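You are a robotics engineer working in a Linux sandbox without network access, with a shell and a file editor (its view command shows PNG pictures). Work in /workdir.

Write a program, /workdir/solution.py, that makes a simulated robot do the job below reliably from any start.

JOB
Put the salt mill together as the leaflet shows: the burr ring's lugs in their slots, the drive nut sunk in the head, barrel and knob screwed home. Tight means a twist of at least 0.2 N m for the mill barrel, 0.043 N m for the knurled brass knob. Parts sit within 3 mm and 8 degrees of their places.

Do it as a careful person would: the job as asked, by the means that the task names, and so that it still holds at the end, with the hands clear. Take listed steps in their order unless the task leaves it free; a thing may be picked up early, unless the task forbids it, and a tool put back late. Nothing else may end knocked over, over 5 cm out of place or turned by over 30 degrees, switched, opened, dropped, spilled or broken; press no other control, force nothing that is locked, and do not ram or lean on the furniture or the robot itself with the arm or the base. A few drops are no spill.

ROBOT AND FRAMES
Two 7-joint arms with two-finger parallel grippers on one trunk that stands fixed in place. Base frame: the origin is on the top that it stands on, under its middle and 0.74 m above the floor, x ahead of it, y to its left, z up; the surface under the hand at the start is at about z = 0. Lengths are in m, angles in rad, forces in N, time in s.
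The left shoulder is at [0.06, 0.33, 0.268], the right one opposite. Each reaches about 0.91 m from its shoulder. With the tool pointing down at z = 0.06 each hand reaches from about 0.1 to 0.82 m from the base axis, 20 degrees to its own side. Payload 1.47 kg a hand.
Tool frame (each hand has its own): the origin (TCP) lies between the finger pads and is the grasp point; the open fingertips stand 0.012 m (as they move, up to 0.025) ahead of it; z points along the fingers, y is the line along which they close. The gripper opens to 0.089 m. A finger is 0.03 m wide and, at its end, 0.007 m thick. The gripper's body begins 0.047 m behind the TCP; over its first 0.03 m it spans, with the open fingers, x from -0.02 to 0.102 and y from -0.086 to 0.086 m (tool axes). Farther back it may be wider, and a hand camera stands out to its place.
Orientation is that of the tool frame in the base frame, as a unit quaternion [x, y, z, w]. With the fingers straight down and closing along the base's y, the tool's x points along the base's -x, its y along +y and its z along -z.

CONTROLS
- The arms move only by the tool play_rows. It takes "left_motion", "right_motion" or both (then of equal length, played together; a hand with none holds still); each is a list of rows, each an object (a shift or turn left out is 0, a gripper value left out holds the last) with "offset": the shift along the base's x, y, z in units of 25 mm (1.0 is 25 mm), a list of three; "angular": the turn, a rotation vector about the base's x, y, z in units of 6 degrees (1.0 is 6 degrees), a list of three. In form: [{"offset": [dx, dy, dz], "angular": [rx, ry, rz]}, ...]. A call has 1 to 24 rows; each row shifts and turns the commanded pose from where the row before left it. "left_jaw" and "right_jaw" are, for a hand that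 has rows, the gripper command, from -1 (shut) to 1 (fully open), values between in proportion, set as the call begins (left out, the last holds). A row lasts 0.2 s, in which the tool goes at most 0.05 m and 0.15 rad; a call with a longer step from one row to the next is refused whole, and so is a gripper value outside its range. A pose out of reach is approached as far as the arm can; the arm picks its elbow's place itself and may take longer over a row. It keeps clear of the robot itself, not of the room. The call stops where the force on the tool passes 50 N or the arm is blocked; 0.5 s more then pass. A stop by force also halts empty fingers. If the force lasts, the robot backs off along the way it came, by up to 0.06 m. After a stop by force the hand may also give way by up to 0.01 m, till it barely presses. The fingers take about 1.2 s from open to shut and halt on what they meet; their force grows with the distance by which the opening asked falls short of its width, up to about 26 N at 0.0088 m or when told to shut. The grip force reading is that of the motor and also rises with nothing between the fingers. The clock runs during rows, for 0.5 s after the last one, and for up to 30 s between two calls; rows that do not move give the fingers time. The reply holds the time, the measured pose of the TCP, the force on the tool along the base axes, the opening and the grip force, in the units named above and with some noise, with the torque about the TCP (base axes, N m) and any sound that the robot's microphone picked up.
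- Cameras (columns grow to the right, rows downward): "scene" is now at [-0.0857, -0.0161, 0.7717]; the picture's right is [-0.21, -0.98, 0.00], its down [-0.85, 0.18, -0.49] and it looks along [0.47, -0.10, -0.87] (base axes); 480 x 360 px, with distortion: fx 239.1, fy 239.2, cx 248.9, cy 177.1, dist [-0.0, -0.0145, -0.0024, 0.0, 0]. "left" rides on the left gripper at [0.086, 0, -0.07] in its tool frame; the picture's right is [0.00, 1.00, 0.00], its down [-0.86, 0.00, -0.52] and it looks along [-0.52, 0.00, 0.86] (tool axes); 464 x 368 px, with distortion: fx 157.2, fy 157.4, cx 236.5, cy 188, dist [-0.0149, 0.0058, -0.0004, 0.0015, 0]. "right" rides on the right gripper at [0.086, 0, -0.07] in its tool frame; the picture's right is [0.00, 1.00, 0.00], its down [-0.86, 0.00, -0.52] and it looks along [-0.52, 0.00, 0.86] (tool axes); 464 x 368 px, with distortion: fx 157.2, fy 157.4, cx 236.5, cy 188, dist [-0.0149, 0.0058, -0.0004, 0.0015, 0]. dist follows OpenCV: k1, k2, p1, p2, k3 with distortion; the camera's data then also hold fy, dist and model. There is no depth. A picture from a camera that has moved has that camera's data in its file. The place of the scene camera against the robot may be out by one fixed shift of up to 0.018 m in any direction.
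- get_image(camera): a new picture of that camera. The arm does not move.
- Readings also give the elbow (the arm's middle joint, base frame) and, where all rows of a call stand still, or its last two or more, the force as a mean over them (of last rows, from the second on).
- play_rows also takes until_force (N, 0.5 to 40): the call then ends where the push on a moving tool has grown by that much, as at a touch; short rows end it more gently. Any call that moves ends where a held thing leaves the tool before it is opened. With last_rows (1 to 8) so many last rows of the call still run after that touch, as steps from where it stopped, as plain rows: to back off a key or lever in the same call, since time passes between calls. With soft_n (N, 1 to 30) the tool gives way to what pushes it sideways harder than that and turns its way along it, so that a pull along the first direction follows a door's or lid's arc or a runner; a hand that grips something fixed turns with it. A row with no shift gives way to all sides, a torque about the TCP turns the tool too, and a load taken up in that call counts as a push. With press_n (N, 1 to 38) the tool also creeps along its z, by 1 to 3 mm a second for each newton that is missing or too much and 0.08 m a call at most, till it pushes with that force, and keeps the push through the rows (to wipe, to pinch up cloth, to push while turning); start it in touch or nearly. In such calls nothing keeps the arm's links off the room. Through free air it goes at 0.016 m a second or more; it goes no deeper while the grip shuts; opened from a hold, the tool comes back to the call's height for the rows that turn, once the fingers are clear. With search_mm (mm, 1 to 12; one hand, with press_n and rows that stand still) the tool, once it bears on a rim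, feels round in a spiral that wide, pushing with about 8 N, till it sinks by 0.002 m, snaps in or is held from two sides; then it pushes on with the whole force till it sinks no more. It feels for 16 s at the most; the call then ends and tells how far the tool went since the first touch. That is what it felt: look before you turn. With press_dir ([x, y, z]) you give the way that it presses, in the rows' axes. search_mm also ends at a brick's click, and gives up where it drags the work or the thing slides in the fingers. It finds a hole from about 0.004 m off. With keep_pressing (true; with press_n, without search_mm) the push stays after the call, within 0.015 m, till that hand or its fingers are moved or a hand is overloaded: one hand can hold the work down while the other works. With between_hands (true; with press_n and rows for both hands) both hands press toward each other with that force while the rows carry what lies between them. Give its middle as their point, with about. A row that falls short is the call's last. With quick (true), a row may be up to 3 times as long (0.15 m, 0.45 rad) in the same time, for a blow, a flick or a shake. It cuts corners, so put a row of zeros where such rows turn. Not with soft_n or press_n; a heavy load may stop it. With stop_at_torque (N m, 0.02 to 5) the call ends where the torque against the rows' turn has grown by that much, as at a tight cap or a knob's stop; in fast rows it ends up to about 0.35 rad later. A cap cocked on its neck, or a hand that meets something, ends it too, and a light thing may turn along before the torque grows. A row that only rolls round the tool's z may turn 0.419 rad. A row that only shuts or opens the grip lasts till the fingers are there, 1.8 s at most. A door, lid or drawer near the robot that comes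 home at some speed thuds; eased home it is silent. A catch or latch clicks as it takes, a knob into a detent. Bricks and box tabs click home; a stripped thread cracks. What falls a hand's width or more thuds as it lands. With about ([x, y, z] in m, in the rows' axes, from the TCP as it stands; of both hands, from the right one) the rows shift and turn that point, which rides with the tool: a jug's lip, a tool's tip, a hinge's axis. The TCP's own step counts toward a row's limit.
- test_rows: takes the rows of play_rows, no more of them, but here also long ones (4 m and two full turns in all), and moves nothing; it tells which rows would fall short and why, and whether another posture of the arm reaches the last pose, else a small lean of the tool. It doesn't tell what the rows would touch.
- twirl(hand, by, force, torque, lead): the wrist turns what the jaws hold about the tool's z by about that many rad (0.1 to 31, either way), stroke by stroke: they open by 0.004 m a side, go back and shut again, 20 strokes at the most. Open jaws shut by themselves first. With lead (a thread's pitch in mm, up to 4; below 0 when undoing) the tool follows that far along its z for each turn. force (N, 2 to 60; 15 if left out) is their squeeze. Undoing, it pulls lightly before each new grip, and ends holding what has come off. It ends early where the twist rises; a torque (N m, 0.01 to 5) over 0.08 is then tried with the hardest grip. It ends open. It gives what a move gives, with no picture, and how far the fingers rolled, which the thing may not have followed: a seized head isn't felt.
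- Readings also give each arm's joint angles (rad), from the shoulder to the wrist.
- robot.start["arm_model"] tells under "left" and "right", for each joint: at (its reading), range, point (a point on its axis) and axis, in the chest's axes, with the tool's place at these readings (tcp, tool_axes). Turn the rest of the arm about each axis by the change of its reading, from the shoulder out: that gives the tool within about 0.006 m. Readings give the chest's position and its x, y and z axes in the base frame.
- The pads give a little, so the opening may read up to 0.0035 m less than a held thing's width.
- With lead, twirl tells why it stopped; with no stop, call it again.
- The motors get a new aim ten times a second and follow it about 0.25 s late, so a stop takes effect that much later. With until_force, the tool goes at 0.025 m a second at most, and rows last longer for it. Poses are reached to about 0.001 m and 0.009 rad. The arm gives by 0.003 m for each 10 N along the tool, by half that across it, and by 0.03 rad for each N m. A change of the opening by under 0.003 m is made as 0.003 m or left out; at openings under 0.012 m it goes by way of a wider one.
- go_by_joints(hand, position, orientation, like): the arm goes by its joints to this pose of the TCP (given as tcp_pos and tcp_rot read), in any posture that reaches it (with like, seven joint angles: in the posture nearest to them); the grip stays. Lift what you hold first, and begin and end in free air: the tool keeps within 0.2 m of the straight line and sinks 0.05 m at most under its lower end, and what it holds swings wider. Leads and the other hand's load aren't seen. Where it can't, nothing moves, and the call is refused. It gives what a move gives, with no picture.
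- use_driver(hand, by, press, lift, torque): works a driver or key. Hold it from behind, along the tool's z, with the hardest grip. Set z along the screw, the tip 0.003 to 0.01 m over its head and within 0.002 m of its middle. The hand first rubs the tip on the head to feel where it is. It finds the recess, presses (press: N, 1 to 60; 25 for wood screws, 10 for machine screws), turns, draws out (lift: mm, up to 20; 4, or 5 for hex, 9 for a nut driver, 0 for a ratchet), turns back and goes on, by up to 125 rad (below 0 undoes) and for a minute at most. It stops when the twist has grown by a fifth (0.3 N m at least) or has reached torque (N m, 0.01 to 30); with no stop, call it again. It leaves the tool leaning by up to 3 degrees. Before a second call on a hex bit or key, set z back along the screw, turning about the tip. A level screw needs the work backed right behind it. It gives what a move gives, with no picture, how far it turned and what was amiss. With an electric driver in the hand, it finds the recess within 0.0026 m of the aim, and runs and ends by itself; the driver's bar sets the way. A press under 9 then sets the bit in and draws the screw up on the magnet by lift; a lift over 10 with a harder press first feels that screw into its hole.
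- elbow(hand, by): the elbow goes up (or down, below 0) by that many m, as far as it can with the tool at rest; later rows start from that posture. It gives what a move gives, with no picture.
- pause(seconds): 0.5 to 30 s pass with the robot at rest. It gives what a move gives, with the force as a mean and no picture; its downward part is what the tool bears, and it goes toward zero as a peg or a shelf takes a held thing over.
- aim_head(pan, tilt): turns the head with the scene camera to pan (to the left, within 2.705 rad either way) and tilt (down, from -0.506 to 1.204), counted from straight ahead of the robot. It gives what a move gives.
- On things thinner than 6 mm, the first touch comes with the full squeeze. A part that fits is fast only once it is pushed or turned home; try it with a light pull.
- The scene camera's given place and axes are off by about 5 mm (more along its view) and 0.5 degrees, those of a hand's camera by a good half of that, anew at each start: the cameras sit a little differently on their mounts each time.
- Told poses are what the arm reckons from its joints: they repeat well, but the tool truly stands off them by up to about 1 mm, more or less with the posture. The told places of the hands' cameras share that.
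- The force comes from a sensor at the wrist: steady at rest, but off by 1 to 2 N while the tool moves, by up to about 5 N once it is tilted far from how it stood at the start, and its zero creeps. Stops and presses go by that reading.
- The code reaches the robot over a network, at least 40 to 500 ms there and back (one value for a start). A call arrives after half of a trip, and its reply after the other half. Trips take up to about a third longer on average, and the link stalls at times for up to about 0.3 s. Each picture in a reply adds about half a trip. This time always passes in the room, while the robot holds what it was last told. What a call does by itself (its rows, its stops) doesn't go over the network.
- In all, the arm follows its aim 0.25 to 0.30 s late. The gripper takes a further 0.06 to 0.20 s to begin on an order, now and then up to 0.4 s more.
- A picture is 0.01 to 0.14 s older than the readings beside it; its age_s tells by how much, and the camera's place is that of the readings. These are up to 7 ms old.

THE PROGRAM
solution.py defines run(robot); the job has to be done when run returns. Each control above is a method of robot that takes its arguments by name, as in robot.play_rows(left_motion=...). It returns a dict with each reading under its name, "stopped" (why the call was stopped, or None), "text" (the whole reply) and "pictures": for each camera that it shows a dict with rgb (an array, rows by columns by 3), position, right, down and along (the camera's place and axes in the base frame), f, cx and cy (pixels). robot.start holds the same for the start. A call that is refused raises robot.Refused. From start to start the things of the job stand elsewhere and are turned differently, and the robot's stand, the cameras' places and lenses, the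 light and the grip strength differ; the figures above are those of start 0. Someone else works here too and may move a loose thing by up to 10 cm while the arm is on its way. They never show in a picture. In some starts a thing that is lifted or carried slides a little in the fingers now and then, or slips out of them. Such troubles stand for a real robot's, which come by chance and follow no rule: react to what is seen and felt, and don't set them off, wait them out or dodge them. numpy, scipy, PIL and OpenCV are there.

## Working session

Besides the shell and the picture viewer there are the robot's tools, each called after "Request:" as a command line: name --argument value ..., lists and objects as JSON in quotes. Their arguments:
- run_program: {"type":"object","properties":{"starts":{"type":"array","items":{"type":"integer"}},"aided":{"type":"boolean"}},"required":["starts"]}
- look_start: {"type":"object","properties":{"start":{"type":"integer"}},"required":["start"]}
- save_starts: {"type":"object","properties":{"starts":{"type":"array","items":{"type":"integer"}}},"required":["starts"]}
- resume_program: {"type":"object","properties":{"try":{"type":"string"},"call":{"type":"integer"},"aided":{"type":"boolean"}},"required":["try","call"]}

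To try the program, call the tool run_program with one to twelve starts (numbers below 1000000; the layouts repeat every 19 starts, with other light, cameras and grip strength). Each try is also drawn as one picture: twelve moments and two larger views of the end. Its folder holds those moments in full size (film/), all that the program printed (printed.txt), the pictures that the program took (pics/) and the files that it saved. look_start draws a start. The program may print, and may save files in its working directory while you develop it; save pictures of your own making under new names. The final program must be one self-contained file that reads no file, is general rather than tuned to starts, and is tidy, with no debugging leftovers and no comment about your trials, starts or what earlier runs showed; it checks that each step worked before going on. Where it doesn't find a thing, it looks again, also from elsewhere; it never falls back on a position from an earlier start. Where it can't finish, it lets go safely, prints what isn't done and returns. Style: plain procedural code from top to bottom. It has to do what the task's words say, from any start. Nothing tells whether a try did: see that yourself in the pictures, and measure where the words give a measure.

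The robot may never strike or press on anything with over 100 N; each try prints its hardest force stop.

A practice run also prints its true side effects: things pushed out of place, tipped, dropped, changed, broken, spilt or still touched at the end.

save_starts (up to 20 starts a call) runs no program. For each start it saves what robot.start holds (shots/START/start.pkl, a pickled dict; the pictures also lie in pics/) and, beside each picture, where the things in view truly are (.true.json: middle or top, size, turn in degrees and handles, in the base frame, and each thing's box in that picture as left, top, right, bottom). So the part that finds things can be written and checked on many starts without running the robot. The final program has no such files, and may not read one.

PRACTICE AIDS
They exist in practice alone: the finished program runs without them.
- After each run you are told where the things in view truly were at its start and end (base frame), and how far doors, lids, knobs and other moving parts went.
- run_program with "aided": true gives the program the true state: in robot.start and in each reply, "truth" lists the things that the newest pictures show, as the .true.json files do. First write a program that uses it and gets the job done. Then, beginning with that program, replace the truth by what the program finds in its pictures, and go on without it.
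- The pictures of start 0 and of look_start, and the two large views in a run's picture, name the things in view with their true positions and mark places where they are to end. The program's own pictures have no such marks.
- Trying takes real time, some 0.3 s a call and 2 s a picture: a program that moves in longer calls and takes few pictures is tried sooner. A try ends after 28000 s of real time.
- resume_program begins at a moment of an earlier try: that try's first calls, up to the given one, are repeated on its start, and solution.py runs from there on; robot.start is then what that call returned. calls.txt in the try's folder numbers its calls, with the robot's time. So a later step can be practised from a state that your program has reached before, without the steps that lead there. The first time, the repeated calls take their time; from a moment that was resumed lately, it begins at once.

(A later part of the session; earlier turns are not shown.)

```bash
cd /workdir && cat src/c_vision.py src/d_find.py
```

```text
# ---------------------------------------------------------------- pictures

CAMERA = np.array([0.086, 0.0, -0.07])


def take_view(hand='right'):
    call('pause', seconds=0.5)
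    return view_of(call('get_image', camera=hand)['pictures'][hand], hand)


def view_of(picture, hand):
    """A hand camera's picture with its colour measures, its edges and the pixels that the gripper leaves free."""
    tcp, R = pose(hand)
    view = dict(picture, hand=hand, position=tcp + R @ CAMERA)
    rgb = picture['rgb'].astype(np.float32)
    r, g, b = np.moveaxis(np.log(cv2.GaussianBlur(rgb, (0, 0), 0.7) + 8), 2, 0)
    colour = np.dstack([g, r - b, r - g - 0.4 * (r - b)])
    gap = opening(hand) / 2
    end = finger_end(2 * gap)
    free = np.ones(r.shape, np.float32)
    free[int(project(view, tcp + R @ [0.026, 0, -0.042])[1]):] = 0
    for side in (-1, 1):
        for shape in ([(-1, 3), (11, 3), (-1, -45), (18, -45)], [(-1, -35), (26, -35), (50, -60), (0, -62)]):
            corners = [(x, side * (gap + y * MM), end + z * MM) for y, z in shape for x in (-0.018, 0.018)]
            cv2.fillConvexPoly(free, cv2.convexHull(project(view, tcp + corners @ R.T).astype(np.int32)), 0)
    view.update(colour=colour, free=free)
    sharp = cv2.GaussianBlur(rgb @ np.float32([[0.33, 1, 1], [0.33, 0, -1.3], [0.33, -1.3, 0]]) / 130, (0, 0), 0.7)
    view['slope'] = [cv2.Scharr(sharp, -1, 1 - k, k, scale=1 / 32) for k in (0, 1)]
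    return view


def camera(view):
    """The camera's place and axes, corrected by what is known about its mount."""
    axes, mount = np.c_[view['right'], view['down'], view['along']], S['mount'][view['hand']]
    return view['position'] + axes @ mount[:3], axes @ turned(mount[3:])


def project(view, points):
    eye, axes = camera(view)
    local = (points - eye) @ axes
    x, y = (np.clip(local[..., k] / np.maximum(local[..., 2], MM), -2.5, 2.5) for k in (0, 1))
    k1, k2, p1, p2, k3 = view['dist']
    rr = x * x + y * y
    gain = 1 + rr * (k1 + rr * (k2 + rr * k3))
    return np.stack([view['cx'] + view['f'] * (x * gain + 2 * p1 * x * y + p2 * (rr + 2 * x * x)),
                     view['cy'] + view['fy'] * (y * gain + 2 * p2 * x * y + p1 * (rr + 2 * y * y))], -1)


def sample(image, pixels, how=cv2.INTER_LINEAR):
    """The image at a two-dimensional array of pixel positions; zero outside it."""
    return cv2.remap(image, pixels.astype(np.float32), None, how)


def straight_edges(edges, base, axes):
    """Points on straight edges and on their mirror images, with the edges' directions there."""
    edges = np.vstack([edges, np.multiply(edges, [1, -1, 1])]) * MM @ axes.T
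    runs = edges[:, 1] - edges[:, 0]
    points = np.vstack([edges[:, 0] + k * runs for k in np.linspace(0.1, 0.9, 5)])
    return base + points, np.tile(runs / norm(runs)[:, None], (5, 1))


def outline(name, base, axes, eye):
    """Points on the edges of a part that can be seen from the eye, with the edges' directions there."""
    if name == 'nut' and abs(axes[2, 2]) < 0.3:
        return straight_edges(NUT_FLAT, base, axes)
    profile = PROFILE[name]
    eye = (eye - base) @ axes
    run = np.roll(profile, -1, 0) - profile
    normal = run[:, ::-1] * [1, -1] / norm(run)[:, None]
    points, tangents = [], []
    for i, (r, z) in enumerate(profile):
        a = np.linspace(0, 2 * np.pi, int(r / (0.3 * MM)), endpoint=False)
        rim = np.c_[np.cos(a), np.sin(a), 0 * a]
        before, after = (n[0] * (rim @ eye - r) + n[1] * (eye[2] - z) > 0 for n in normal[[i - 1, i]])
        if normal[i - 1] @ run[i] < 0:
            rim = rim[(before | after) if normal[i - 1] @ normal[i] < 0.4 else (before != after)]
            points.append(r * rim + z * UP)
            tangents.append(np.cross(UP, rim))
        reach = r * normal[i, 0] - normal[i, 1] * (eye[2] - z)
        if abs(reach) < normal[i, 0] * norm(eye[:2]):
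            along = profile[i] + np.arange(MM, norm(run[i]), 2 * MM)[:, None] * run[i] / norm(run[i])
            for side in (-1, 1):
                a = np.arctan2(eye[1], eye[0]) + side * np.arccos(reach / normal[i, 0] / norm(eye[:2]))
                plane = np.array([[np.cos(a), np.sin(a), 0], UP])
                points.append(along @ plane)
                tangents.append(np.tile(run[i] @ plane / norm(run[i]), (len(along), 1)))
    points, tangents = np.vstack(points), np.vstack(tangents)
    solid = cv2.fillPoly(np.zeros((700, 130), np.uint8), [np.round(profile * 4000).astype(np.int32) + [0, 2]], 1)
    rays = points[:, None] + ((eye - points) / norm(eye - points)[:, None])[:, None] * np.arange(1, 90)[:, None] * MM
    cells = np.dstack([norm(rays[..., :2]), rays[..., 2]]) * 4000 + [0, 2]
    seen = ~sample(cv2.erode(solid, None), cells, cv2.INTER_NEAREST).any(1)
    return base + points[seen] @ axes.T, tangents[seen] @ axes.T


def edge_support(view, points, tangents, shifts):
    """For each shift of an outline, how well edges in the picture follow it, from 0 to 1."""
    along = project(view, points + MM * tangents) - project(view, points)
    pixels = project(view, points + shifts[:, None])
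    weight = norm(along) * sample(view['free'], project(view, points)[None])[0]
    along /= norm(along)[:, None]
    gx, gy = (sample(slope, pixels, cv2.INTER_CUBIC) for slope in view['slope'])
    across = norm(gx * along[:, 1:] - gy * along[:, :1])
    strength = np.maximum(across - norm(gx * along[:, :1] + gy * along[:, 1:]), 0)
    return strength / (strength + 0.08) @ weight / (weight.sum() + 5)


def lattice(reach, count, ways=LEVEL):
    steps = np.linspace(-reach, reach, count)
    return np.dstack(np.meshgrid(steps, steps)).reshape(-1, 2) @ np.array(ways)


def fit(views, name, base, axes, reach, ways=LEVEL):
    """Shifts a part along two directions till its outline lies on the pictures' edges; also tells how well it does."""
    for shifts in lattice(reach, 2 * round(reach / MM) + 1, ways), lattice(0.6 * MM, 5, ways):
        support = np.mean([edge_support(view, *outline(name, base, axes, camera(view)[0]), shifts) for view in views], 0)
        base = base + shifts[support.argmax()]
    return base, support.max()


def fit_turn(views, name, base):
    """How an upright part is turned, by its lugs or flats."""
    period, edges = MARKS[name]
    edges = np.vstack([edges @ about_z(a).T for a in range(0, 360, period)])
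    return max((about_z(a) for a in range(period)),
               key=lambda R: sum(edge_support(view, *straight_edges(edges, base, R), np.zeros((1, 3))) for view in views))


def in_view(view, middle, size):
    box = middle + size * np.vstack([np.eye(3), -np.eye(3)])
    return sample(view['free'], project(view, box)[None]).min() > 0.5


def calibrate(views, places, reach):
    """Finds the camera's true seat on its mount: the one with which all views agree on where the parts stand."""
    hand, names, sightings = views[0]['hand'], list(places), []
    for view in views:
        for k, name in enumerate(names):
            middle = places[name] + HEIGHT[name] / 2 * UP
            if in_view(view, middle, max(RADIUS[name], HEIGHT[name] / 2)) and norm((middle - view['position'])[:2]) < 0.25:
                base, support = fit([view], name, places[name], np.eye(3), reach)
                z = outline(name, base, np.eye(3), view['position'])[0][:, 2].mean()
                sightings.append((view, k, z, project(view, base + z * UP)))

    def misfit(x):
        S['mount'][hand] = x[:6]
        errors = [project(view, np.r_[x[6 + 2 * k:8 + 2 * k], z]) - pixel for view, k, z, pixel in sightings]
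        return np.r_[np.ravel(errors), x[:3] / 0.01, x[3:6] / 0.015]

    first = np.r_[S['mount'][hand], np.ravel([places[name][:2] for name in names])]
    best = optimize.least_squares(misfit, first, loss='cauchy', f_scale=0.7, x_scale=MM)
    S['mount'][hand] = best.x[:6]
    return {name: np.r_[best.x[6 + 2 * k:8 + 2 * k], 0] for k, name in enumerate(names)}


# ---------------------------------------------------------------- finding things

CELL = 2 * MM
GRID = np.stack(np.meshgrid(np.arange(-0.04, 0.72, CELL), np.arange(-0.76, 0.44, CELL), [0.0], indexing='ij'), -1)[:, :, 0]
MAP = GRID[::3, ::3]
LEAFLET_SLOPE = 2.0  # leaflets lean back, away from the robot

# Each part's material, the heights at which it is looked for, and its inner and outer radius there, all in mm.
LOOK = {'head': ('brown', [22], 0, 27), 'barrel': ('brown', [8, 28, 48], 0, 24), 'foot': ('brass', [18], 0, 28),
        'band': ('brass', [6], 22, 26), 'ring': ('white', [26], 7, 16), 'bush': ('dark', [16], 0, 17),
        'knob': ('brass', [13], 0, 9.5), 'spindle': ('white', [21], 0, 9), 'nut': ('steel', [15], 0, 9),
        'spring': ('steel', [9], 0, 5.5)}


def table_colour(views):
    patch = GRID[90:230:3, 230:450:3]
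    return np.median(np.vstack([sample(v['colour'], project(v, patch))[sample(v['free'], project(v, patch)) > 0.99]
                                for v in views]), 0)


def likeness(view, material):
    """For each pixel, from 0 to 1, how much it looks like the material, judged against the table's wood."""
    light, warm, red = np.moveaxis(view['colour'] - S['wood'], 2, 0)
    grey = [-warm / 0.4, 3 - abs(red) / 0.04]
    terms = {'brass': [warm / 0.16, -red / 0.04, 4 + red / 0.04], 'brown': [red / 0.06, 5 - red / 0.04, -light / 0.3],
             'white': grey + [light / 0.3], 'dark': grey + [-light / 0.35], 'steel': grey + [2.5 + light / 0.3],
             'grey': grey, 'wood': [3 - abs(warm) / 0.1, 3 - abs(red - 0.007) / 0.016]}
    return np.clip(np.min(terms[material], 0), 0, 1).astype(np.float32)


def find_slots(view, base):
    """How the foot is turned: its two slots are darker gaps in the bright top of its collar."""
    pixels = project(view, np.array([[base + about_z(a) @ [0.0193, 0, HEIGHT['foot']] for a in range(360)]]))
    light = ndimage.uniform_filter1d(sample(view['colour'], pixels)[0, :, 0], 5, mode='wrap')
    brass = ndimage.minimum_filter1d(sample(likeness(view, 'brass'), pixels)[0], 13, mode='wrap') > 0.3
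    brighter = np.tanh((np.roll(light, -4) - np.roll(light, 4)) / 0.3) * brass
    return about_z((np.roll(brighter, -15) - np.roll(brighter, 15)).reshape(2, 180).sum(0).argmax())


def layer(views, material, z):
    """The views' mean likeness to a material over the table at one height: only what is at that height is sharp."""
    total, weights = 0, 0.02
    for view in views:
        pixels = project(view, GRID + z * UP)
        weight = sample(view['free'], pixels) * (0.3 / norm(GRID - view['position'])) ** 4
        total, weights = total + weight * sample(likeness(view, material), pixels), weights + weight
    return (total / weights).astype(np.float32)


def spread(image, mask):
    return cv2.filter2D(image, -1, (mask / mask.sum()).astype(np.float32))


def raised(name):
    return SEAT[name] if name in S['done'] else 0.0


def round_scores(views, name):
    """For each place on the table, how much it looks as if this part stood there."""
    material, heights, inner, outer = LOOK[name]
    x, y = np.mgrid[-20:21, -20:21] * CELL / MM
    r = np.hypot(x, y)
    rim = abs(r - max(outer + 7, 17)) < 4
    image = np.prod([layer(views, material, z * MM + raised(name)) for z in heights], 0)
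    beside = [spread(image, rim & (abs(wrapped(heading([x, y]) - a)) < 9)) for a in range(0, 360, 12)]
    return spread(image, (r >= inner) & (r <= outer)) - (np.mean if outer > 20 else np.max)(beside, 0)


def resting(name, spot, direction, lean):
    """The pose of a part that rests with its thick part on a spot."""
    axes = leaning(direction, lean)
    base = spot - axes[:, 2] * (0.011 if name == 'spindle' else HEIGHT[name] / 2)
    return at_height(base, spot[2] + lowest_point(name, axes)), axes


def ways_to_rest(name, spot):
    """The leans that a part may have near a spot, each with the height of what it rests on."""
    if name in S['done']:
        return [(0, SEAT[name])]
    if name == 'spindle' and name in S['fallen']:
        return [(lean, z) for z in (0, PLATE, SADDLES) for lean in PROPPED if np.radians(lean - 94) * HEIGHT[name] < z]
    if name == 'spindle':
        return [(90, SADDLES), (93, 0)]
    by_rest = name in S['fallen'] and 'rest' in S['at'] and norm(posts('rest')[:, :2] - spot[:2]).min() < 0.02
    return [(lean, z) for lean in LEANS[name] for z in ([0, PLATE] if by_rest else [0])]


def filled(views, name, poses, shifts):
    """For each pose and shift, the share of a part's shape that the views show in its colour."""
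    profile = PROFILE[name]
    skin = [(r, 0, z) for a, b in zip(profile, profile[1:]) if b[1] > a[1]
            for r, z in np.linspace(a, b, int(norm(b - a) / 0.008) + 2)]
    skin = np.vstack([skin @ about_z(a) for a in range(0, 360, 45)]) * [0.9, 0.9, 1]
    images = [likeness(view, 'steel' if name == 'spindle' else LOOK[name][0]) for view in views]
    return np.array([np.mean([sample(image, project(view, base + skin @ axes.T + shifts[:, None]))
                              for image, view in zip(images, views)], (0, 2)) for base, axes in poses])


def rough_poses(views, name, spot, lean):
    """The spots and directions at which a part with this lean best fills its colour."""
    count = 1 if lean % 180 == 0 else max(round(HEIGHT[name] / MM), 24)
    shifts = lattice(0.024 if name == 'barrel' else max(RADIUS[name] / 3, 0.006), 7)
    shares = filled(views, name, [resting(name, spot, 360 * k / count, lean) for k in range(count)], shifts)
    best = shares.max(1)
    peaks = np.flatnonzero(best == ndimage.maximum_filter1d(best, count // 8 + 1 if count > 24 else 1, mode='wrap'))
    return [(spot + shifts[shares[k].argmax()], 360 * k / count) for k in peaks if best[k] >= 0.7 * best.max()]


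def best_pose(views, name, spot, ways):
    """Of these ways in which a part can rest near a spot, the one that the views bear out best."""
    def tried(spot, direction, lean, reach):
        base, axes = resting(name, spot, direction, lean)
        found, support = fit(views, name, base, axes, reach)
        if name == 'spring':  # its coils give no clean outline
            support *= 0.5 + filled(views, name, [(found, axes)], np.zeros((1, 3))).item()
        elif lean and name not in S['fallen']:
            support *= 0.85
        return support, direction, lean, tuple(spot + found - base)

    results = sorted(tried(*rough, lean, max(RADIUS[name] / 4, 0.003))
                     for lean, z in ways for rough in rough_poses(views, name, at_height(spot, z), lean))
    for step in np.array([1, 0.5, 0.25]) * min(0.3 / HEIGHT[name], 8):
        results += [tried(np.array(spot), direction + change, lean, 0.002)
                    for _, direction, lean, spot in results[-4:] if lean % 180 for change in (-step, step)]
        results.sort()
    dbg('poses', name, results)
    support, direction, lean, spot = results[-1]
    return support, resting(name, np.array(spot), direction, lean)


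def covered(names, margin):
    """The places on the table that lie under these known things."""
    places = np.zeros(GRID.shape[:2], np.uint8)
    for x, y, radius, _ in (post for name in names for post in posts(name)):
        row, column = np.round(([x, y] - GRID[0, 0, :2]) / CELL)
        cv2.circle(places, (int(column), int(row)), round((radius + margin) / CELL), 1, -1)
    return places > 0


def recognise(views, name, count, where='on the free table', ways=None):
    """The pose in which the nearest few of these views show a part, away from the other known things, or None."""
    scores, own = round_scores(views, name), 'mill' if name in S['done'] else name
    if where == 'at its place':
        scores = (scores + 0.25) * covered([own], 0.025)
    elif where == 'on the free table':
        scores *= np.kron(ndimage.maximum_filter(S['heights'], 3) == 0, np.ones((3, 3)))[:len(GRID)]
    scores[covered(set(S['at']) - {own, 'rest'}, 3 * MM)] = 0
    best, found = 0.14, None
    for _ in range(4):
        spot, score = GRID.reshape(-1, 3)[scores.argmax()], scores.max()
        if score < 0.15 or best > 0.35 or found and where == 'at its place':
            break
        scores[norm(GRID - spot) < max(0.02, 1.5 * RADIUS[name])] = 0
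        near = sorted((view for view in views if in_view(view, at_height(spot, raised(name) + 0.02), 0.015)),
                      key=lambda view: norm(view['position'] - spot))
        if near:
            support, placed = best_pose(near[:count], name, spot, ways or ways_to_rest(name, spot))
            dbg('cand', name, spot, score, support, placed)
            if support * score ** 0.6 > best:
                best, found = support * score ** 0.6, placed
    return found


def height_map(views):
    """An upper bound on the height of what stands at each place: rays that end on bare wood pass only free air."""
    bare = []
    for view in views:
        wood = ndimage.binary_opening((likeness(view, 'wood') * view['free']) > 0.3, iterations=2)
        labels, _ = ndimage.label(wood)
        bare.append(np.uint8(wood & (np.bincount(labels.ravel())[labels] > 3000)))
    filled = np.array([np.all([sample(mask, project(view, MAP + z * UP), cv2.INTER_NEAREST) == 0
                               for view, mask in zip(views, bare)], 0) for z in np.arange(0.002, 0.28, 0.01)])
    filled[:2] |= filled[2]
    heights = 0.01 * filled.cumprod(0).sum(0)
    leaflets = ndimage.binary_dilation(ndimage.binary_opening(heights > 0, np.ones((1, 40))), iterations=5)
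    leaflets &= (MAP[..., 0] > 0.42) & (heights > 0)
    return np.where(leaflets, np.minimum(heights, LEAFLET_SLOPE * 3 * CELL * leaflets.cumsum(0)), heights)
```

```bash
cd /workdir && cat src/e_plan.py; sed -n 1,250p src/f_steps.py
```

```text
# ---------------------------------------------------------------- keeping clear

MIDDLE = (0.33, -0.06, 0)  # of the room in which both hands work well


def posts(name):
    """Upright cylinders (x, y, radius, height) that cover a known thing."""
    base, axes = S['at'][name]
    if name == 'mill':
        row = [(0, RADIUS[part], SEAT[part] + HEIGHT[part]) for part in S['done']]
    elif name == 'rest':
        row = [(k, 0.021, PLATE) for k in np.linspace(-0.03, 0.13, 14)]
        row += [(-0.047, 0.025, 0.022), (0.03, 0.009, 0.028), (0.13, 0.009, 0.028)]
    elif abs(axes[2, 2]) > 0.99:
        row = [(0, RADIUS[name] + (0.005 if name == 'ring' else 0), base[2] + lowest_point(name, -axes))]
    else:
        row = [(k, RADIUS[name], base[2] + lowest_point(name, -axes)) for k in np.arange(0, HEIGHT[name], 0.008)]
    return np.array([(*(base + k * axes[:, 2])[:2], radius, height) for k, radius, height in row])


def update_map():
    """Takes the known parts out of the height map, and works out the distance from each point to what is left."""
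    S['heights'][covered(S['at'], 0.015)[::3, ::3] & (S['heights'] < 0.2)] = 0
    air = np.arange(0, 0.6, 0.01) > np.where(S['heights'] > 0, S['heights'] + MM, -1)[..., None]
    S['distance'] = ndimage.distance_transform_edt(air, [3 * CELL, 3 * CELL, 0.01])


def room(balls, skip=()):
    """How far each ball (x, y, z, radius) stays from everything on the table."""
    cells = (balls[:, :3] - GRID[0, 0]) / [3 * CELL, 3 * CELL, 0.01]
    gaps = ndimage.map_coordinates(S['distance'], cells.T, order=1, mode='nearest') - CELL
    known = np.vstack([np.empty((0, 4))] + [posts(name) for name in S['at'] if name not in skip])
    beside = np.hypot(balls[:, :1] - known[:, 0], balls[:, 1:2] - known[:, 1]) - known[:, 2]
    apart = np.hypot(np.maximum(beside, 0), np.maximum(balls[:, 2:3] - known[:, 3], 0))
    return np.c_[gaps, apart].min(1) - balls[:, 3]


def hand_room(hand, p, R, width, skip=(), q=None):
    """The least distance from the hand, its load and, given joint angles, its forearm to anything else."""
    gap, end = width / 2 / MM, finger_end(width) / MM
    half = [(x, gap + y, end - z, r) for x in (-11, 0, 11) for y, z, r in ((3.5, 4, 4.5), (4.5, 15, 5.5), (6, 28, 7))]
    half += [(0, gap + 13, end - 45, 15), (0, gap + 28, end - 60, 14), (0, gap / 2 + 48, -72, 16), (0, 33, -69, 23),
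             (0, 11, -69, 23), (0, 22, -100, 32), (-40, 12, -100, 20), (88, 8, -82, 22)]
    balls = np.array(half + [(x, -y, z, r) for x, y, z, r in half] + [(52, 0, -90, 18), (0, 0, -140, 43), (0, 0, -190, 47)]) * MM
    if S['held'][hand]:
        name, base, axes = S['held'][hand]
        rims = [about_z(a) @ [RADIUS[name], 0, z] for a in range(0, 360, 45) for z in np.linspace(0, HEIGHT[name], 4)]
        balls = np.vstack([balls, np.c_[base + rims @ axes.T, np.zeros(len(rims))]])
    balls[:, :3] = p + balls[:, :3] @ R.T
    if q is not None:
        elbow, wrist, _, flange = forward(hand, q)[2][3:]
        balls = np.vstack([balls, np.c_[[flange, wrist, (2 * wrist + elbow) / 3, elbow], [0.055] * 4]])
    bulky = balls[balls[:, 3] > 0.01]
    table, wall = bulky[:, 2], GRID[-1, 0, 0] - bulky[:, 0]
    other_arm, mast = norm(bulky[:, :2] - stand(hand)[:2] * [1, -1]) - 0.13, norm(bulky[:, :2]) - 0.04
    return min(room(balls, skip).min(), (np.min([table, wall, other_arm, mast], 0) - bulky[:, 3]).min())


def lowest(hand, p, R):
    """The height over the table of the fingers' ends or of the load, whichever hangs lower."""
    height = p[2] + 0.025 * R[2, 2] - 0.015 * abs(R[2, 0])
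    if S['held'][hand]:
        name, base, axes = S['held'][hand]
        height = min(height, (p + R @ base)[2] - lowest_point(name, R @ axes))
    return height


def hover(hand, p, height):
    """A point over p that the arm reaches with ease."""
    foot = at_height(stand(hand), max(height, p[2]))
    way = at_height(p, foot[2]) - foot
    return p if p[2] > height - 0.02 else foot + way * np.clip(norm(way), 0.2, 0.62) / norm(way)


def swing(hand, p, R, q):
    reply = call('go_by_joints', hand=hand, position=list(p), orientation=list(Rotation.from_matrix(R).as_quat()), like=list(q))
    S['aim'][hand] = pose(hand) if reply['stopped'] else (p, R)
    if reply['stopped']:
        raise RuntimeError(reply['stopped'])


def travel(hand, p, R, q):
    """Takes the hand to a pose: straight if that way is free, else across by the joints, no higher than needed."""
    start, axes = S['aim'][hand]
    if norm(turn_of(R @ axes.T)) < 1 and norm(p - start) < 0.25:
        path = straight((start, axes), (p, R), 0.012)
        gaps = [hand_room(hand, *step, opening(hand)) for step in [(start, axes)] + path]
        if min(gaps) > min(0.015, 0.8 * gaps[0], 0.8 * gaps[-1]) and 'every row' in tested([(p, R)], hand):
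            follow(straight((start, axes), (p, R), 0.035), hand)
            return True
    best = None
    for height in np.arange(0.08 if S['held'][hand] else 0.17, 0.39, 0.03):
        up, over = hover(hand, start, height), hover(hand, p, height)
        if S['held'][hand] and over[2] > up[2] + 0.03:
            over = at_height(p + (up - p) * min(1, 0.15 / (norm((up - p)[:2]) + MM)), up[2])
        first, last = inverse(hand, up, axes, joints(hand)), inverse(hand, over, R, q)
        if first is not None and last is not None:
            way = [(*forward(hand, k)[:2], k) for k in np.linspace(first, last, 30)]
            gap = min(min(hand_room(hand, *step, opening(hand), q=k), lowest(hand, *step) - 0.005) for *step, k in way)
            if best is None or gap > best[0]:
                best = gap, up, over, last
            if gap > 0.03:
                break
    if best is None or best[0] < 0.005:
        return False
    _, up, over, last = best
    move_to(up, hand)
    swing(hand, over, R, last)
    corner = at_height(over, max(over[2], p[2])), R
    if 'every row' not in tested([corner, (p, R)], hand):
        return False
    follow(straight((over, R), corner) + straight(corner, (p, R), 0.035), hand)
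    return True


def ranked(hand, options, width, skip):
    """The usable ones of some poses (p, R, merit), best first, each with its joint angles."""
    usable = []
    for p, R, merit in options:
        if hand_room(hand, p, R, width, skip) < 2 * MM:
            continue
        q = inverse(hand, p, R)
        if q is None or inverse(hand, hover(hand, p, 0.25), R, q) is None:
            continue
        gap = min(hand_room(hand, p, R, width, skip, q),
                  *(hand_room(hand, k, R, width, skip) for k in np.linspace(p + 0.03 * UP, hover(hand, p, 0.25), 4)))
        limits = S['arm'][hand]['range']
        cramped = np.maximum(0.3 - np.minimum(q - limits[:, 0], limits[:, 1] - q), 0).sum() + max(0.4 - abs(q[5]), 0)
        if gap > 2 * MM:
            usable.append((merit + 2 * np.log(min(gap / 0.025, 1)) - 0.15 * q[6] ** 2 - 0.1 * q[4] ** 2 - 4 * cramped, p, R, q))
    return sorted(usable, key=lambda option: -option[0])


def approach(hand, usable, above=0.0):
    """Brings the hand over the best pose that the robot truly reaches, and gives the TCP's place in it, or None."""
    for _, p, R, q in usable[:12]:
        if 'no clear posture' in tested([(p, R)], hand):
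            continue
        try:
            if travel(hand, p + above * UP, R, q) and 'every row' in tested([(p, R)], hand):
                return p
        except S['robot'].Refused:
            continue
    return None


def rise(hand, height):
    """Takes the hand up as far toward this height as its posture allows."""
    p, R = S['aim'][hand]
    for goal in np.linspace(hover(hand, p, height), p, 4, endpoint=False):
        if 'every row' in tested([(goal, R)], hand):
            move_to(goal, hand)
            return


def parking(hand):
    side = np.sign(stand(hand)[1])
    return stand(hand) + [0, side * 0.27, 0.36], tool(-90 * side)


def park(hand):
    p, R = parking(hand)
    if norm(pose(hand)[0] - p) > 0.01:
        rise(hand, 0.3)
        swing(hand, p, R, inverse(hand, p, R))


def spot_merits(spots, name):
    """How good places are for a part: clear of everything else, and where both arms get at it."""
    low, high = (room(np.c_[spots + z * UP, 0 * spots[:, 0]], [name]) for z in (0.005, 0.12))
    handy = (abs(norm(spots - stand('right')) - 0.42) < 0.15) & (abs(spots[:, 0] - 0.31) < 0.135)
    handy &= (norm(spots - stand('left')) > (0.39 if name == 'foot' else 0.25)) & (norm(spots - stand('left')) < 0.7)
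    return handy + np.minimum(low, 0.09) + np.minimum(low, 0.05) + 0.5 * np.minimum(high, 0.14) - 0.15 * norm(spots - MIDDLE)


def free_spots(name):
    spots = GRID[::5, ::5].reshape(-1, 3)
    return spots[np.argsort(-spot_merits(spots, name))[:90:3]]


# ---------------------------------------------------------------- looking

# Places of the right hand's camera (x, y, z) and the tool's yaw for an overview of the table.
STATIONS = [(0.36, -0.30, 0.26, 90), (0.36, -0.53, 0.26, 240), (0.20, -0.54, 0.26, 60), (0.56, -0.56, 0.35, 180),
            (0.56, -0.33, 0.35, 180), (0.56, -0.10, 0.35, 180), (0.56, 0.15, 0.35, 200), (0.36, 0.17, 0.27, 270),
            (0.36, -0.07, 0.26, 0), (0.19, 0.06, 0.26, 290), (0.17, -0.13, 0.26, 30), (0.23, -0.30, 0.26, 330)]


def overview(least_height):
    views = []
    rise('right', 0.26)
    set_jaws(0.089)
    for x, y, z, yaw in STATIONS:
        R = tool(yaw, -15)
        p = np.array([x, y, max(z, least_height)]) - R @ CAMERA
        try:
            swing('right', p, R, inverse('right', p, R))
        except S['robot'].Refused:
            continue
        views.append(take_view())
    return views


def note(name, found):
    S['at'].pop(name, None)
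    if found:
        S['at'][name] = found
        if name == 'spindle' and name not in S['fallen'] and found[0][2] > SADDLES:
            S['at']['rest'] = found
    return bool(found)


def survey():
    """Looks the table over, calibrates the camera on the parts, and maps what else stands there."""
    views = overview(0)
    S['wood'] = table_colour(views)
    for name in ('head', 'barrel', 'foot', 'band', 'ring', 'bush', 'knob'):
        note(name, recognise(views, name, 1, ways=[(0, 0)]))
    places = {name: base for name, (base, _) in S['at'].items()}
    for reach in (0.012, 0.003):
        places = calibrate(views, places, reach)
    S['at'] = {}
    for name in LOOK:
        note(name, recognise(views, name, 3))
    missing = [name for name in LOOK if name not in S['at']]
    higher = overview(0.35) if missing else []
    for name in missing:
        note(name, recognise(higher, name, 3))
    S['heights'] = height_map(views)
    update_map()


def look_down(point, yaw=None):
    """A view from as straight over a point as the right hand can get."""
    way = at_height(point - stand(), 0)
    yaw, choosy = (heading(way) + 180, 1) if yaw is None else (yaw, 3)
    options = []
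    for distance, farthest in ((0.13, 0.74), (0.17, 0.7), (0.23, 0.66), (0.3, 0.6)):
        eye = point - way * max(0, 1 - farthest / norm(way)) + distance * UP
        options += [(eye - tool(yaw + a) @ CAMERA, tool(yaw + a), -choosy * abs(a) / 60 - 25 * distance) for a in range(-180, 180, 30)]
    approach('right', ranked('right', options, opening(), ()))
    return take_view()


def look_round(point):
    """Slanting views of a point from four sides."""
    rise('right', 0.2)
    set_jaws(0.075)
    yaws = heading(point - stand()) + np.array([45, 135, 225, 315])
    return [look_down(point - about_z(yaw) @ [0.08, 0, 0], yaw) for yaw in yaws]


def middle_of(name):
    """The middle of a part's bulk."""
    base, axes = S['at'][name]
    return base + axes[:, 2] * (0.025 if name == 'spindle' else HEIGHT[name] / 2)


def upright(name):
    return S['at'][name][1][2, 2] > 0.99


def as_laid_out(name):
    return upright(name) or name == 'spindle' and S['at'][name][0][2] > SADDLES


def look_closely(name):
    """Takes a loose part's exact pose from straight above, and from all sides if it may have fallen over."""
    for _ in range(3):
        spot = at_height(middle_of(name), posts(name)[0, 3])
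        views = [look_down(spot)]
        if (name in S['fallen'] or not as_laid_out(name)
                or name == 'spring' and fit(views, name, *S['at'][name], 0.008)[1] < 0.45):
            views += look_round(spot)
        if not note(name, recognise(views, name, len(views), 'at its place')):
            return False
        if norm((middle_of(name) - spot)[:2]) < 0.015 and (len(views) > 1 or as_laid_out(name)):
            if name in MARKS and upright(name):
                S['at'][name] = S['at'][name][0], fit_turn(views[:1], name, S['at'][name][0])
            return True
    return False


def search_table(name, where):
    """Looks the whole table over for a part, and notes anew where the other loose parts are."""
    views = overview(0.38 if where == 'anywhere' else 0.35)
    for other in [part for part in LOOK if part in S['at']]:
        note(other, recognise(views, other, 3) or S['at'][other])
    found = note(name, recognise(views, name, 3, where))
    update_map()
    return found


def search_mill(name):
    """Looks whether a part has come to rest on the mill."""
    measure_mill()
    spot = seat(name) + 0.01 * UP
    views = [look_down(spot + HEIGHT[name] * UP)] + look_round(spot + HEIGHT[name] * UP)
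    for reach, ways in ((0.011, (UP, 0 * UP)), (0.003, LEVEL), (0.003, (UP, 0 * UP))):
        spot, support = fit(views, name, spot, np.eye(3), reach, ways)
    dbg('onmill', name, spot, support)
    return note(name, support > 0.22 and (spot, fit_turn(views[:1], name, spot) if name in MARKS else np.eye(3)))


def locate(name):
    if not (name in S['at'] and look_closely(name)
            or search_table(name, 'on the free table') and look_closely(name)
            or S['done'] and search_mill(name)
            or search_table(name, 'anywhere') and look_closely(name)):
        raise LookupError('the %s is nowhere to be seen' % name)


def measure_mill():
    """Finds the mill's axis from straight above, by the last wide part that was put on."""
    name = [part for part in S['done'] if part in ('foot', 'barrel', 'band', 'head')][-1]
    for _ in range(3):
        spot, slots = S['at']['mill']
        view = look_down(at_height(spot, SEAT[name] + HEIGHT[name]))
        seen = recognise([view], name, 1, 'at its place')
        found = seen or recognise(overview(0.38), name, 3)
        if not found:
            break
        S['at']['mill'] = at_height(found[0], 0), find_slots(view, found[0]) if seen and name == 'foot' else slots
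        dbg('mill', name, view)
        if seen and norm(S['at']['mill'][0] - spot) < 0.01:
            return
    raise LookupError('the mill is not seen standing')


# ---------------------------------------------------------------- taking and putting down

def grasps(hand, name, grip, tilts, yaws):
    """The usable poses for gripping a loose part; the tilts come in the order in which they are wanted."""
    (base, axes), (width, height) = S['at'][name], grip
    if yaws is None and abs(axes[2, 2]) > 0.99:
        yaws = heading(axes[:, 0]) + (np.arange(30, 360, 60) if name == 'nut' else np.arange(0, 360, 15))
    options = []
    for tilt in tilts:
        side, end = np.sign(tilt), finger_end(width)
        for yaw in [heading(axes[:, 2]) + 180 * (tilt > 0)] if yaws is None else yaws:
            R = tool(yaw, tilt)
            p = base + height * axes[:, 2] - R @ ([0.008 * side, 0, end] if upright(name) else [0, 0, end - 0.008])
            corner, back = p + R @ [0.015 * side, 0, end], R[:, 0] if abs(tilt) > 25 else UP
            askew = abs(np.sin(2 * np.radians(yaw - heading(axes[:, 2])))) * norm(axes[:2, 2])
            options.append((p + back * max(MM - corner[2], 0) / back[2], R, -0.6 * tilts.index(tilt) - askew))
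    beneath = [] if base[2] - lowest_point(name, axes) < 2 * MM else ['mill' if on_mill(name) else 'rest']
    return ranked(hand, options, width + 0.016, [name, *beneath])


def on_mill(name):
    return 'mill' in S['at'] and norm((S['at'][name][0] - S['at']['mill'][0])[:2]) < RADIUS['foot']


def lower_round(hand, name, p):
    """Lowers the open fingers round a part."""
    if p is None:
        raise RuntimeError('the %s hand cannot get at the %s' % (hand, name))
    if move_to(p, hand, 0.005, until_force=5) and pose(hand)[0][2] > p[2] + 0.002:
        raise RuntimeError('the fingers met something on their way to the %s' % name)


def shut_on(hand, name, least, most):
    set_jaws(0, hand)
    if not max(least - 0.004, EMPTY) < opening(hand) < most + 0.004:
        raise RuntimeError('the grip on the %s failed' % name)


def take(hand, name, tilts, yaws=None, anyhow=False):
    """Grips a loose part and lifts it clear. False if the hand gets to no grip with these tilts and yaws."""
    base, axes = S['at'][name]
    width, height = (ANYHOW if anyhow else GRIP if upright(name) else BELLY)[name]
    usable = grasps(hand, name, (width, height), tilts, yaws)
    if not usable:
        return False
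    park('right' if hand == 'left' else 'left')
    set_jaws(width + 0.016, hand)
    p = approach(hand, usable, 0.04)
    if p is None:
        return False
    found, support = fit([take_view(hand)], name, base, axes, 0.009)
    dbg('pre', name, found - base, support)
    if norm(found - base) > (0.009 if hand == 'left' or anyhow else 0.0035) or support < 0.15:
        raise RuntimeError('the %s is no longer where it was' % name)
    lower_round(hand, name, p)
    shut_on(hand, name, 0 if anyhow else width, width if upright(name) else width + 0.008)
    p, R = pose(hand)
    gripped = S['at'].pop(name)[0] + height * axes[:, 2]
    if anyhow and name not in LONG:
        height, axes = lowest_point(name, axes) + height * axes[2, 2], np.eye(3)
    elif abs(axes[2, 2]) < 0.99:
        axes = about_z(wrapped(yaw_of(R) - heading(axes[:, 2]), 180)) @ axes
    S['held'][hand] = name, (gripped - height * axes[:, 2] - p) @ R * [1, 0, 1], R.T @ axes
    move_by(0.04 * UP, hand, 0.01)
    return True


def load(hand='right'):
    """The pose of the part in the hand."""
    (p, R), (_, base, axes) = pose(hand), S['held'][hand]
    return p + R @ base, R @ axes


def settings(hand, spot, yaws=range(0, 360, 15), tilts=(-90, 90)):
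    """Poses (p, R, merit) in which the hand holds its part on the spot: upright if this range of tilts
    nearly allows it, else lying so that the right hand can tip it up next."""
    name, base, axes = S['held'][hand]
    tilt = np.degrees(np.arctan2(-axes[0, 2], -axes[2, 2]))
    lying = abs(tilt - np.clip(tilt, *tilts)) > (35 if name in ('head', 'foot', 'band') else 18)
    lying = lying or name == 'spindle' and not spot[2]
    if lying:
        tilt -= np.sign(tilt) * HALF_WAY.get(name, 90)
    options = []
    for yaw in yaws:
        R = tool(yaw, np.clip(tilt, *tilts) if abs(tilt) > 1 else 0)
        tipping = spot + RADIUS[name] * UP + 0.02 * UP, tool(heading(R @ axes[:, 2]), -50), 0
        for merit, *_ in ranked('right', [tipping], opening(hand) + 0.016, ()) if lying else [[0]]:
            options.append((spot + lowest_point(name, R @ axes) * UP - R @ base, R, merit))
    return options


def let_go(hand='right'):
    S['held'][hand] = None
    set_jaws(opening(hand) + 0.014, hand)
    move_by(0.04 * UP, hand, 0.015)


def put_down(hand):
    """Sets the part in the hand on a free spot: the spindle lying, any other as upright as it gets."""
```

```bash
cd /workdir && sed -n 251,620p src/f_steps.py
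```

```text
    name = S['held'][hand][0]
    for tilts in (-55, 40), (-48, 35):
        for spot in free_spots(name):
            p = approach(hand, ranked(hand, settings(hand, spot, tilts=tilts), opening(hand) + 0.014, ()), 0.04)
            if p is not None:
                move_to(p - 0.003 * UP, hand, 0.0025, until_force=4)
                base, axes = load(hand)
                axes = about_z(heading(axes[:, 0])) if axes[2, 2] > 0.7 else axes
                S['at'][name] = at_height(base, lowest_point(name, axes)), axes
                if not upright(name):
                    S['fallen'].add(name)
                let_go(hand)
                return
    raise RuntimeError('there is no free spot for the %s' % name)


def fetch(name):
    """Moves a part to a free spot with whichever hand gets at it, if possible so as to right it. False if neither does."""
    if upright(name):
        ways = [[(0, 20, -20, 35, -35, -50)]]
    else:
        turns = np.array([a for a in range(0, 360, 15) if name not in LONG or abs(wrapped(a, 180)) <= 30])
        ways = [[(-52, -45, 38, -35, 28, -2, 2)],
                [(0, 20, -20, 35, -35, -50), heading(S['at'][name][1][:, 2]) + turns, True]]
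    for way in ways:
        for hand in ('right', 'left'):
            taken = take(hand, name, *way)
            if taken:
                put_down(hand)
            park('left')
            if taken:
                return True
    return False


def ring_yaws():
    """The tool's yaws for gripping the ring from which its lugs can be brought to the foot's slots."""
    spot, slots = S['at']['mill']
    offset = heading(S['at']['ring'][1][:, 0]) - heading(slots[:, 0])
    turns = [tool(yaw, SLANT) for yaw in range(0, 360, 15)]
    usable = ranked('right', [(spot + 0.034 * UP - R @ [0.008, 0, 0.024], R, 0) for R in turns], 0.05, ['mill'])
    return [yaw_of(R) + offset + a for merit, _, R, _ in usable if merit > usable[0][0] - 1.5 for a in (0, 180)]


def take_for_mill(name):
    """Takes a part so that the right hand can put it straight onto the mill, if there is such a grip."""
    if upright(name):
        return take('right', name, [SLANT if name in ('spindle', 'spring', 'ring') else 0],
                    ring_yaws() if name == 'ring' else None)
    if name == 'spindle' and abs(S['at'][name][1][2, 2]) < 0.06:
        return take('right', name, (-38, -45, -28, -18, 15, 25))
    return name == 'spring' and take('right', name, (-50, -45))


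def neighbours(spot, name):
    """The other loose parts near a spot, first those that are most in the way."""
    gaps = {other: norm((middle_of(other) - spot)[:2]) - RADIUS[other] - posts(other)[0][3] / 2
            for other in LOOK if other in S['at'] and other not in (name, 'spindle')}
    return [other for other in sorted(gaps, key=gaps.get) if gaps[other] < 0.08]


def make_room(spot, name):
    for other in neighbours(spot, name):
        locate(other)
        if fetch(other):
            return
    raise RuntimeError('the hands cannot get at the %s' % name)


def pick_up(name):
    """Gets a part into the right hand, held the way its step needs."""
    for _ in range(7):
        locate(name)
        if take_for_mill(name):
            return
        if not fetch(name):
            make_room(middle_of(name), name)
    raise RuntimeError('the %s cannot be gripped' % name)


# ---------------------------------------------------------------- the steps

def seat(name):
    return at_height(S['at']['mill'][0], SEAT[name])


def above_seat():
    return load()[0][2] - SEAT[S['held']['right'][0]]


def feel_down():
    """Lowers the part in the hand till it meets something, and tells how far it is above its seat."""
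    move_by(-(above_seat() + 0.003) * UP, step=0.002, until_force=3)
    return above_seat()


def press(newtons):
    """Pushes down with this force and gives way to the side."""
    for _ in range(4):
        way = (force() - S['unloaded'] - newtons * UP) * [0.25, 0.25, 0.45] * MM
        if norm(way) < 1.2 * MM:
            break
        move_by(way * min(1, 0.008 / norm(way)), step=0.003)


def check_before_lowering(name):
    """Makes sure that the mill is still under the hand, and allows for a part that has slid down in the fingers."""
    view = take_view()
    base, axes = load()
    found, support = fit([view], name, base, axes, 0.008, (UP, pose()[1][:, 1] / 4))
    dbg('over', view, found - base, support)
    if support > 0.38 and found[2] < base[2] - 0.002:
        S['held']['right'] = name, S['held']['right'][1] + (found - base)[2] * pose()[1][2], S['held']['right'][2]
    last = [part for part in S['done'] if part in ('foot', 'barrel', 'head')][-1]
    if name != 'spindle' and fit([view], last, seat(last), np.eye(3), 0.003)[1] < 0.22:
        raise RuntimeError('the mill is no longer where it was')


def check_seated(name):
    """Makes sure that a part has stayed on the mill after the fingers have left it."""
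    found, support = fit([take_view()], name, seat(name), np.eye(3), 0.008, (UP, pose()[1][:, 1] / 4))
    dbg('seated', name, found - seat(name), support)
    if support < 0.18:
        S['fallen'].add(name)
        raise RuntimeError('the %s has not stayed on the mill' % name)


def thread_on(name):
    """Carries the part in the hand over the mill and lowers it, feeling round if it sticks."""
    spot, slots = S['at']['mill']
    yaws = range(0, 360, 15)
    if name == 'ring':
        yaws = yaw_of(pose()[1]) + heading(slots[:, 0]) - heading(load()[1][:, 0]) + np.array([0, 180])
    usable = ranked('right', settings('right', seat(name), yaws), opening() + 0.014, ['mill'])
    if approach('right', usable, max(post[3] for post in posts('mill')) + 0.015 - SEAT[name]) is None:
        put_down('right')
        make_room(spot, name)
        raise RuntimeError('there was no room round the mill')
    check_before_lowering(name)
    S['unloaded'] = force()
    centre = S['aim']['right'][0]
    spiral = [about_z(a) @ [r, 0, 0] for r, n in ((0, 1), (0.0013, 6), (0.0026, 10)) for a in np.arange(n) * 360 / n]
    if name == 'spindle':  # if it has turned in the fingers, its cone is far off along one line
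        yaw = yaw_of(pose()[1])
        spiral[7:] = [about_z(yaw) @ [x, y, 0] for y in (0, 0.0013, -0.0013) for x in np.linspace(-0.009, 0.009, 16)]
    least, untried = feel_down(), list(spiral)
    while least > SLACK[name]:
        if not untried:
            raise RuntimeError('the %s sticks %.0f mm above its seat' % (name, least / MM))
        move_to(at_height(centre + untried.pop(0), S['aim']['right'][0][2] + 0.003), step=0.003)
        height = feel_down()
        if height < least - 0.002:
            untried = list(spiral)
        least = min(least, height)


def stroke():
    """How far the wrist can still turn clockwise."""
    return np.degrees(2.3 - joints()[6])


def reach_for(name):
    """Brings the right hand's open fingers round a part that sits on top of its thread."""
    width, height = GRIP[name]
    p = seat(name) + (0.003 + height + finger_end(width)) * UP
    options = [(p, about_z(a) @ tool(yaw_of(pose()[1])), -abs(a) / 20) for a in range(-180, 180, 30)]
    set_jaws(width + 0.014)
    lower_round('right', name, approach('right', ranked('right', options, opening(), ['mill']), 0.05))


def regrip(name, lift=0.0):
    """Opens, turns the wrist back for a new clockwise stroke, and shuts again."""
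    set_jaws(GRIP[name][0] + 0.011)
    twist(stroke() - FULL_STROKE, 22, -lift)
    S['unloaded'], S['idle'] = force(), S['now']['right_moment'][2]
    shut_on('right', name, GRIP[name][0], GRIP[name][0])


def rewind():
    """Lifts the part in the hand a little, turns it back for a full clockwise stroke, and sets it on again."""
    move_by(0.002 * UP)
    twist(stroke() - FULL_STROKE, 10)
    feel_down()


def torque():
    return S['now']['right_moment'][2] - S['idle']


def set_foot():
    """Stands the foot where there is room to build on it."""
    for moves in range(7):
        locate('foot')
        here, best = spot_merits(np.array([S['at']['foot'][0], free_spots('foot')[0]]), 'foot')
        if upright('foot') and here > best - 0.02 * (1 + moves):
            S['at']['mill'] = S['at'].pop('foot')
            return
        if not fetch('foot'):
            make_room(middle_of('foot'), 'foot')
    raise RuntimeError('the foot cannot be set up')


def seat_ring():
    """Turns the ring to and fro on the foot's collar till its lugs sink into the slots."""
    for angle in (8, -16, 24, -32, 44, -56):
        if above_seat() < 0.004:
            break
        move_by(-0.0015 * UP)
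        twist(angle, 2, centre=load()[0])
        feel_down()
    if above_seat() > 0.004:
        raise RuntimeError("the ring's lugs do not find their slots")


def screw_barrel():
    """Screws the barrel home. It is pressed down meanwhile, so that the foot grips the table."""
    reach_for('barrel')
    for _ in range(7):
        regrip('barrel', 0.0015)
        press(9)
        reached = 0
        if twist(stroke() - 30, 10, 0.0015, stop_at_torque=0.12):
            press(20)
            twist(30, 2)
            reached = torque()
            dbg('torque', reached)
        press(0)
        if reached > BARREL_TORQUE:
            return
    raise RuntimeError('the barrel does not get tight')


def sink_nut():
    """Turns the nut under a light push till it drops onto the spindle's square and then into the head."""
    for _ in range(10):
        if above_seat() < 0.002:
            return
        if stroke() < 50:
            rewind()
        press(4)
        twist(50, 2)
        feel_down()
    raise RuntimeError('the nut does not sink into the head')


def start_knob():
    """Gives the knob a first turn, so that its thread holds it."""
    rewind()
    press(2)
    twist(stroke(), 10, 0.001)


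def hold_head():
    """Grips the head from the side with the left hand."""
    park('right')
    spot = seat('head') + 0.013 * UP
    bearing = heading(spot - stand('left'))
    options = [(spot - 0.008 * tool(bearing + a, tilt)[:, 2], tool(bearing + a, tilt), tilt / 10 - abs(a) / 60)
               for a in range(-50, 51, 10) for tilt in (65, 75)]
    set_jaws(0.085, 'left')
    lower_round('left', 'head', approach('left', ranked('left', options, 0.085, ['mill']), 0.08))
    shut_on('left', 'head', GRIP['head'][0], GRIP['head'][0])


def screw_knob():
    """Screws the knob home while the left hand holds the head, and with it the spindle."""
    hold_head()
    spot = seat('knob') + 0.004 * UP
    view = look_down(spot + HEIGHT['knob'] * UP, yaw_of(pose('left')[1]) + 180)
    found, support = fit([view], 'knob', spot, np.eye(3), 0.006)
    dbg('knob', found - spot, support)
    if support < 0.15:
        raise RuntimeError('the knob is not on top of the mill')
    S['at']['mill'] = at_height(found, 0), S['at']['mill'][1]
    reach_for('knob')
    for _ in range(18):
        regrip('knob')
        if twist(stroke() - 30, 4, stop_at_torque=0.04):
            for _ in range(15):
                twist(3, 2)
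                dbg('torque', torque())
                if torque() > KNOB_TORQUE:
                    return
    raise RuntimeError('the knob does not get tight')


def do_step(step):
    if step == 'foot':
        set_foot()
        return
    measure_mill()
    if step in PROFILE:
        if not S['held']['right']:
            pick_up(step)
        thread_on(step)
    if step == 'ring':
        seat_ring()
    elif step == 'screwing of the barrel':
        screw_barrel()
    elif step == 'nut':
        sink_nut()
    elif step == 'knob':
        start_knob()
    elif step == 'screwing of the knob':
        screw_knob()
    let_go()
    if step in PROFILE:
        check_seated(step)


def free_hands(keep=None):
    """Leaves both hands open and clear. What one still holds is put down, what it has lost counts as fallen."""
    for hand in ('right', 'left'):
        name = S['held'][hand] and S['held'][hand][0]
        if name:
            call('pause', seconds=1.5)
            if opening(hand) > EMPTY:
                if name != keep:
                    put_down(hand)
                continue
            S['held'][hand] = None
            S['fallen'].add(name)
        if norm(pose(hand)[0] - parking(hand)[0]) > 0.01:
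            set_jaws(opening(hand) + 0.014, hand)
            rise(hand, pose(hand)[0][2] + 0.06)
        if hand == 'right' and norm(pose('left')[0] - parking('left')[0]) > 0.01:
            park('right')
    park('left')


def run(robot):
    S.update(robot=robot, now=robot.start, at={}, done=[], fallen=set(), held=dict.fromkeys(HANDS),
             heights=np.zeros(MAP.shape[:2]), mount={hand: np.zeros(6) for hand in HANDS})
    S['arm'] = {hand: {key: np.array(value, float) for key, value in robot.start['arm_model'][hand].items()} for hand in HANDS}
    S['aim'] = {hand: pose(hand) for hand in HANDS}
    steps, setbacks = STEPS, 0
    try:
        park('left')
        survey()
        while steps and setbacks < 10:
            try:
                do_step(steps[0])
                if steps[0] in PROFILE:
                    S['done'].append(steps[0])
                steps, setbacks = steps[1:], 0
            except (RuntimeError, robot.Refused) as trouble:
                print('%s: %s' % (steps[0], trouble))
                dbg('trouble', str(trouble))
                setbacks += 1
                free_hands('spindle' if setbacks % 2 else None)
    except (LookupError, RuntimeError, robot.Refused) as trouble:
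        print(trouble)
        dbg('fatal')
    try:
        free_hands()
        park('right')
    except (RuntimeError, robot.Refused) as trouble:
        print(trouble)
    print('Not done: ' + ', '.join(steps) if steps else 'The salt mill is assembled.')
```

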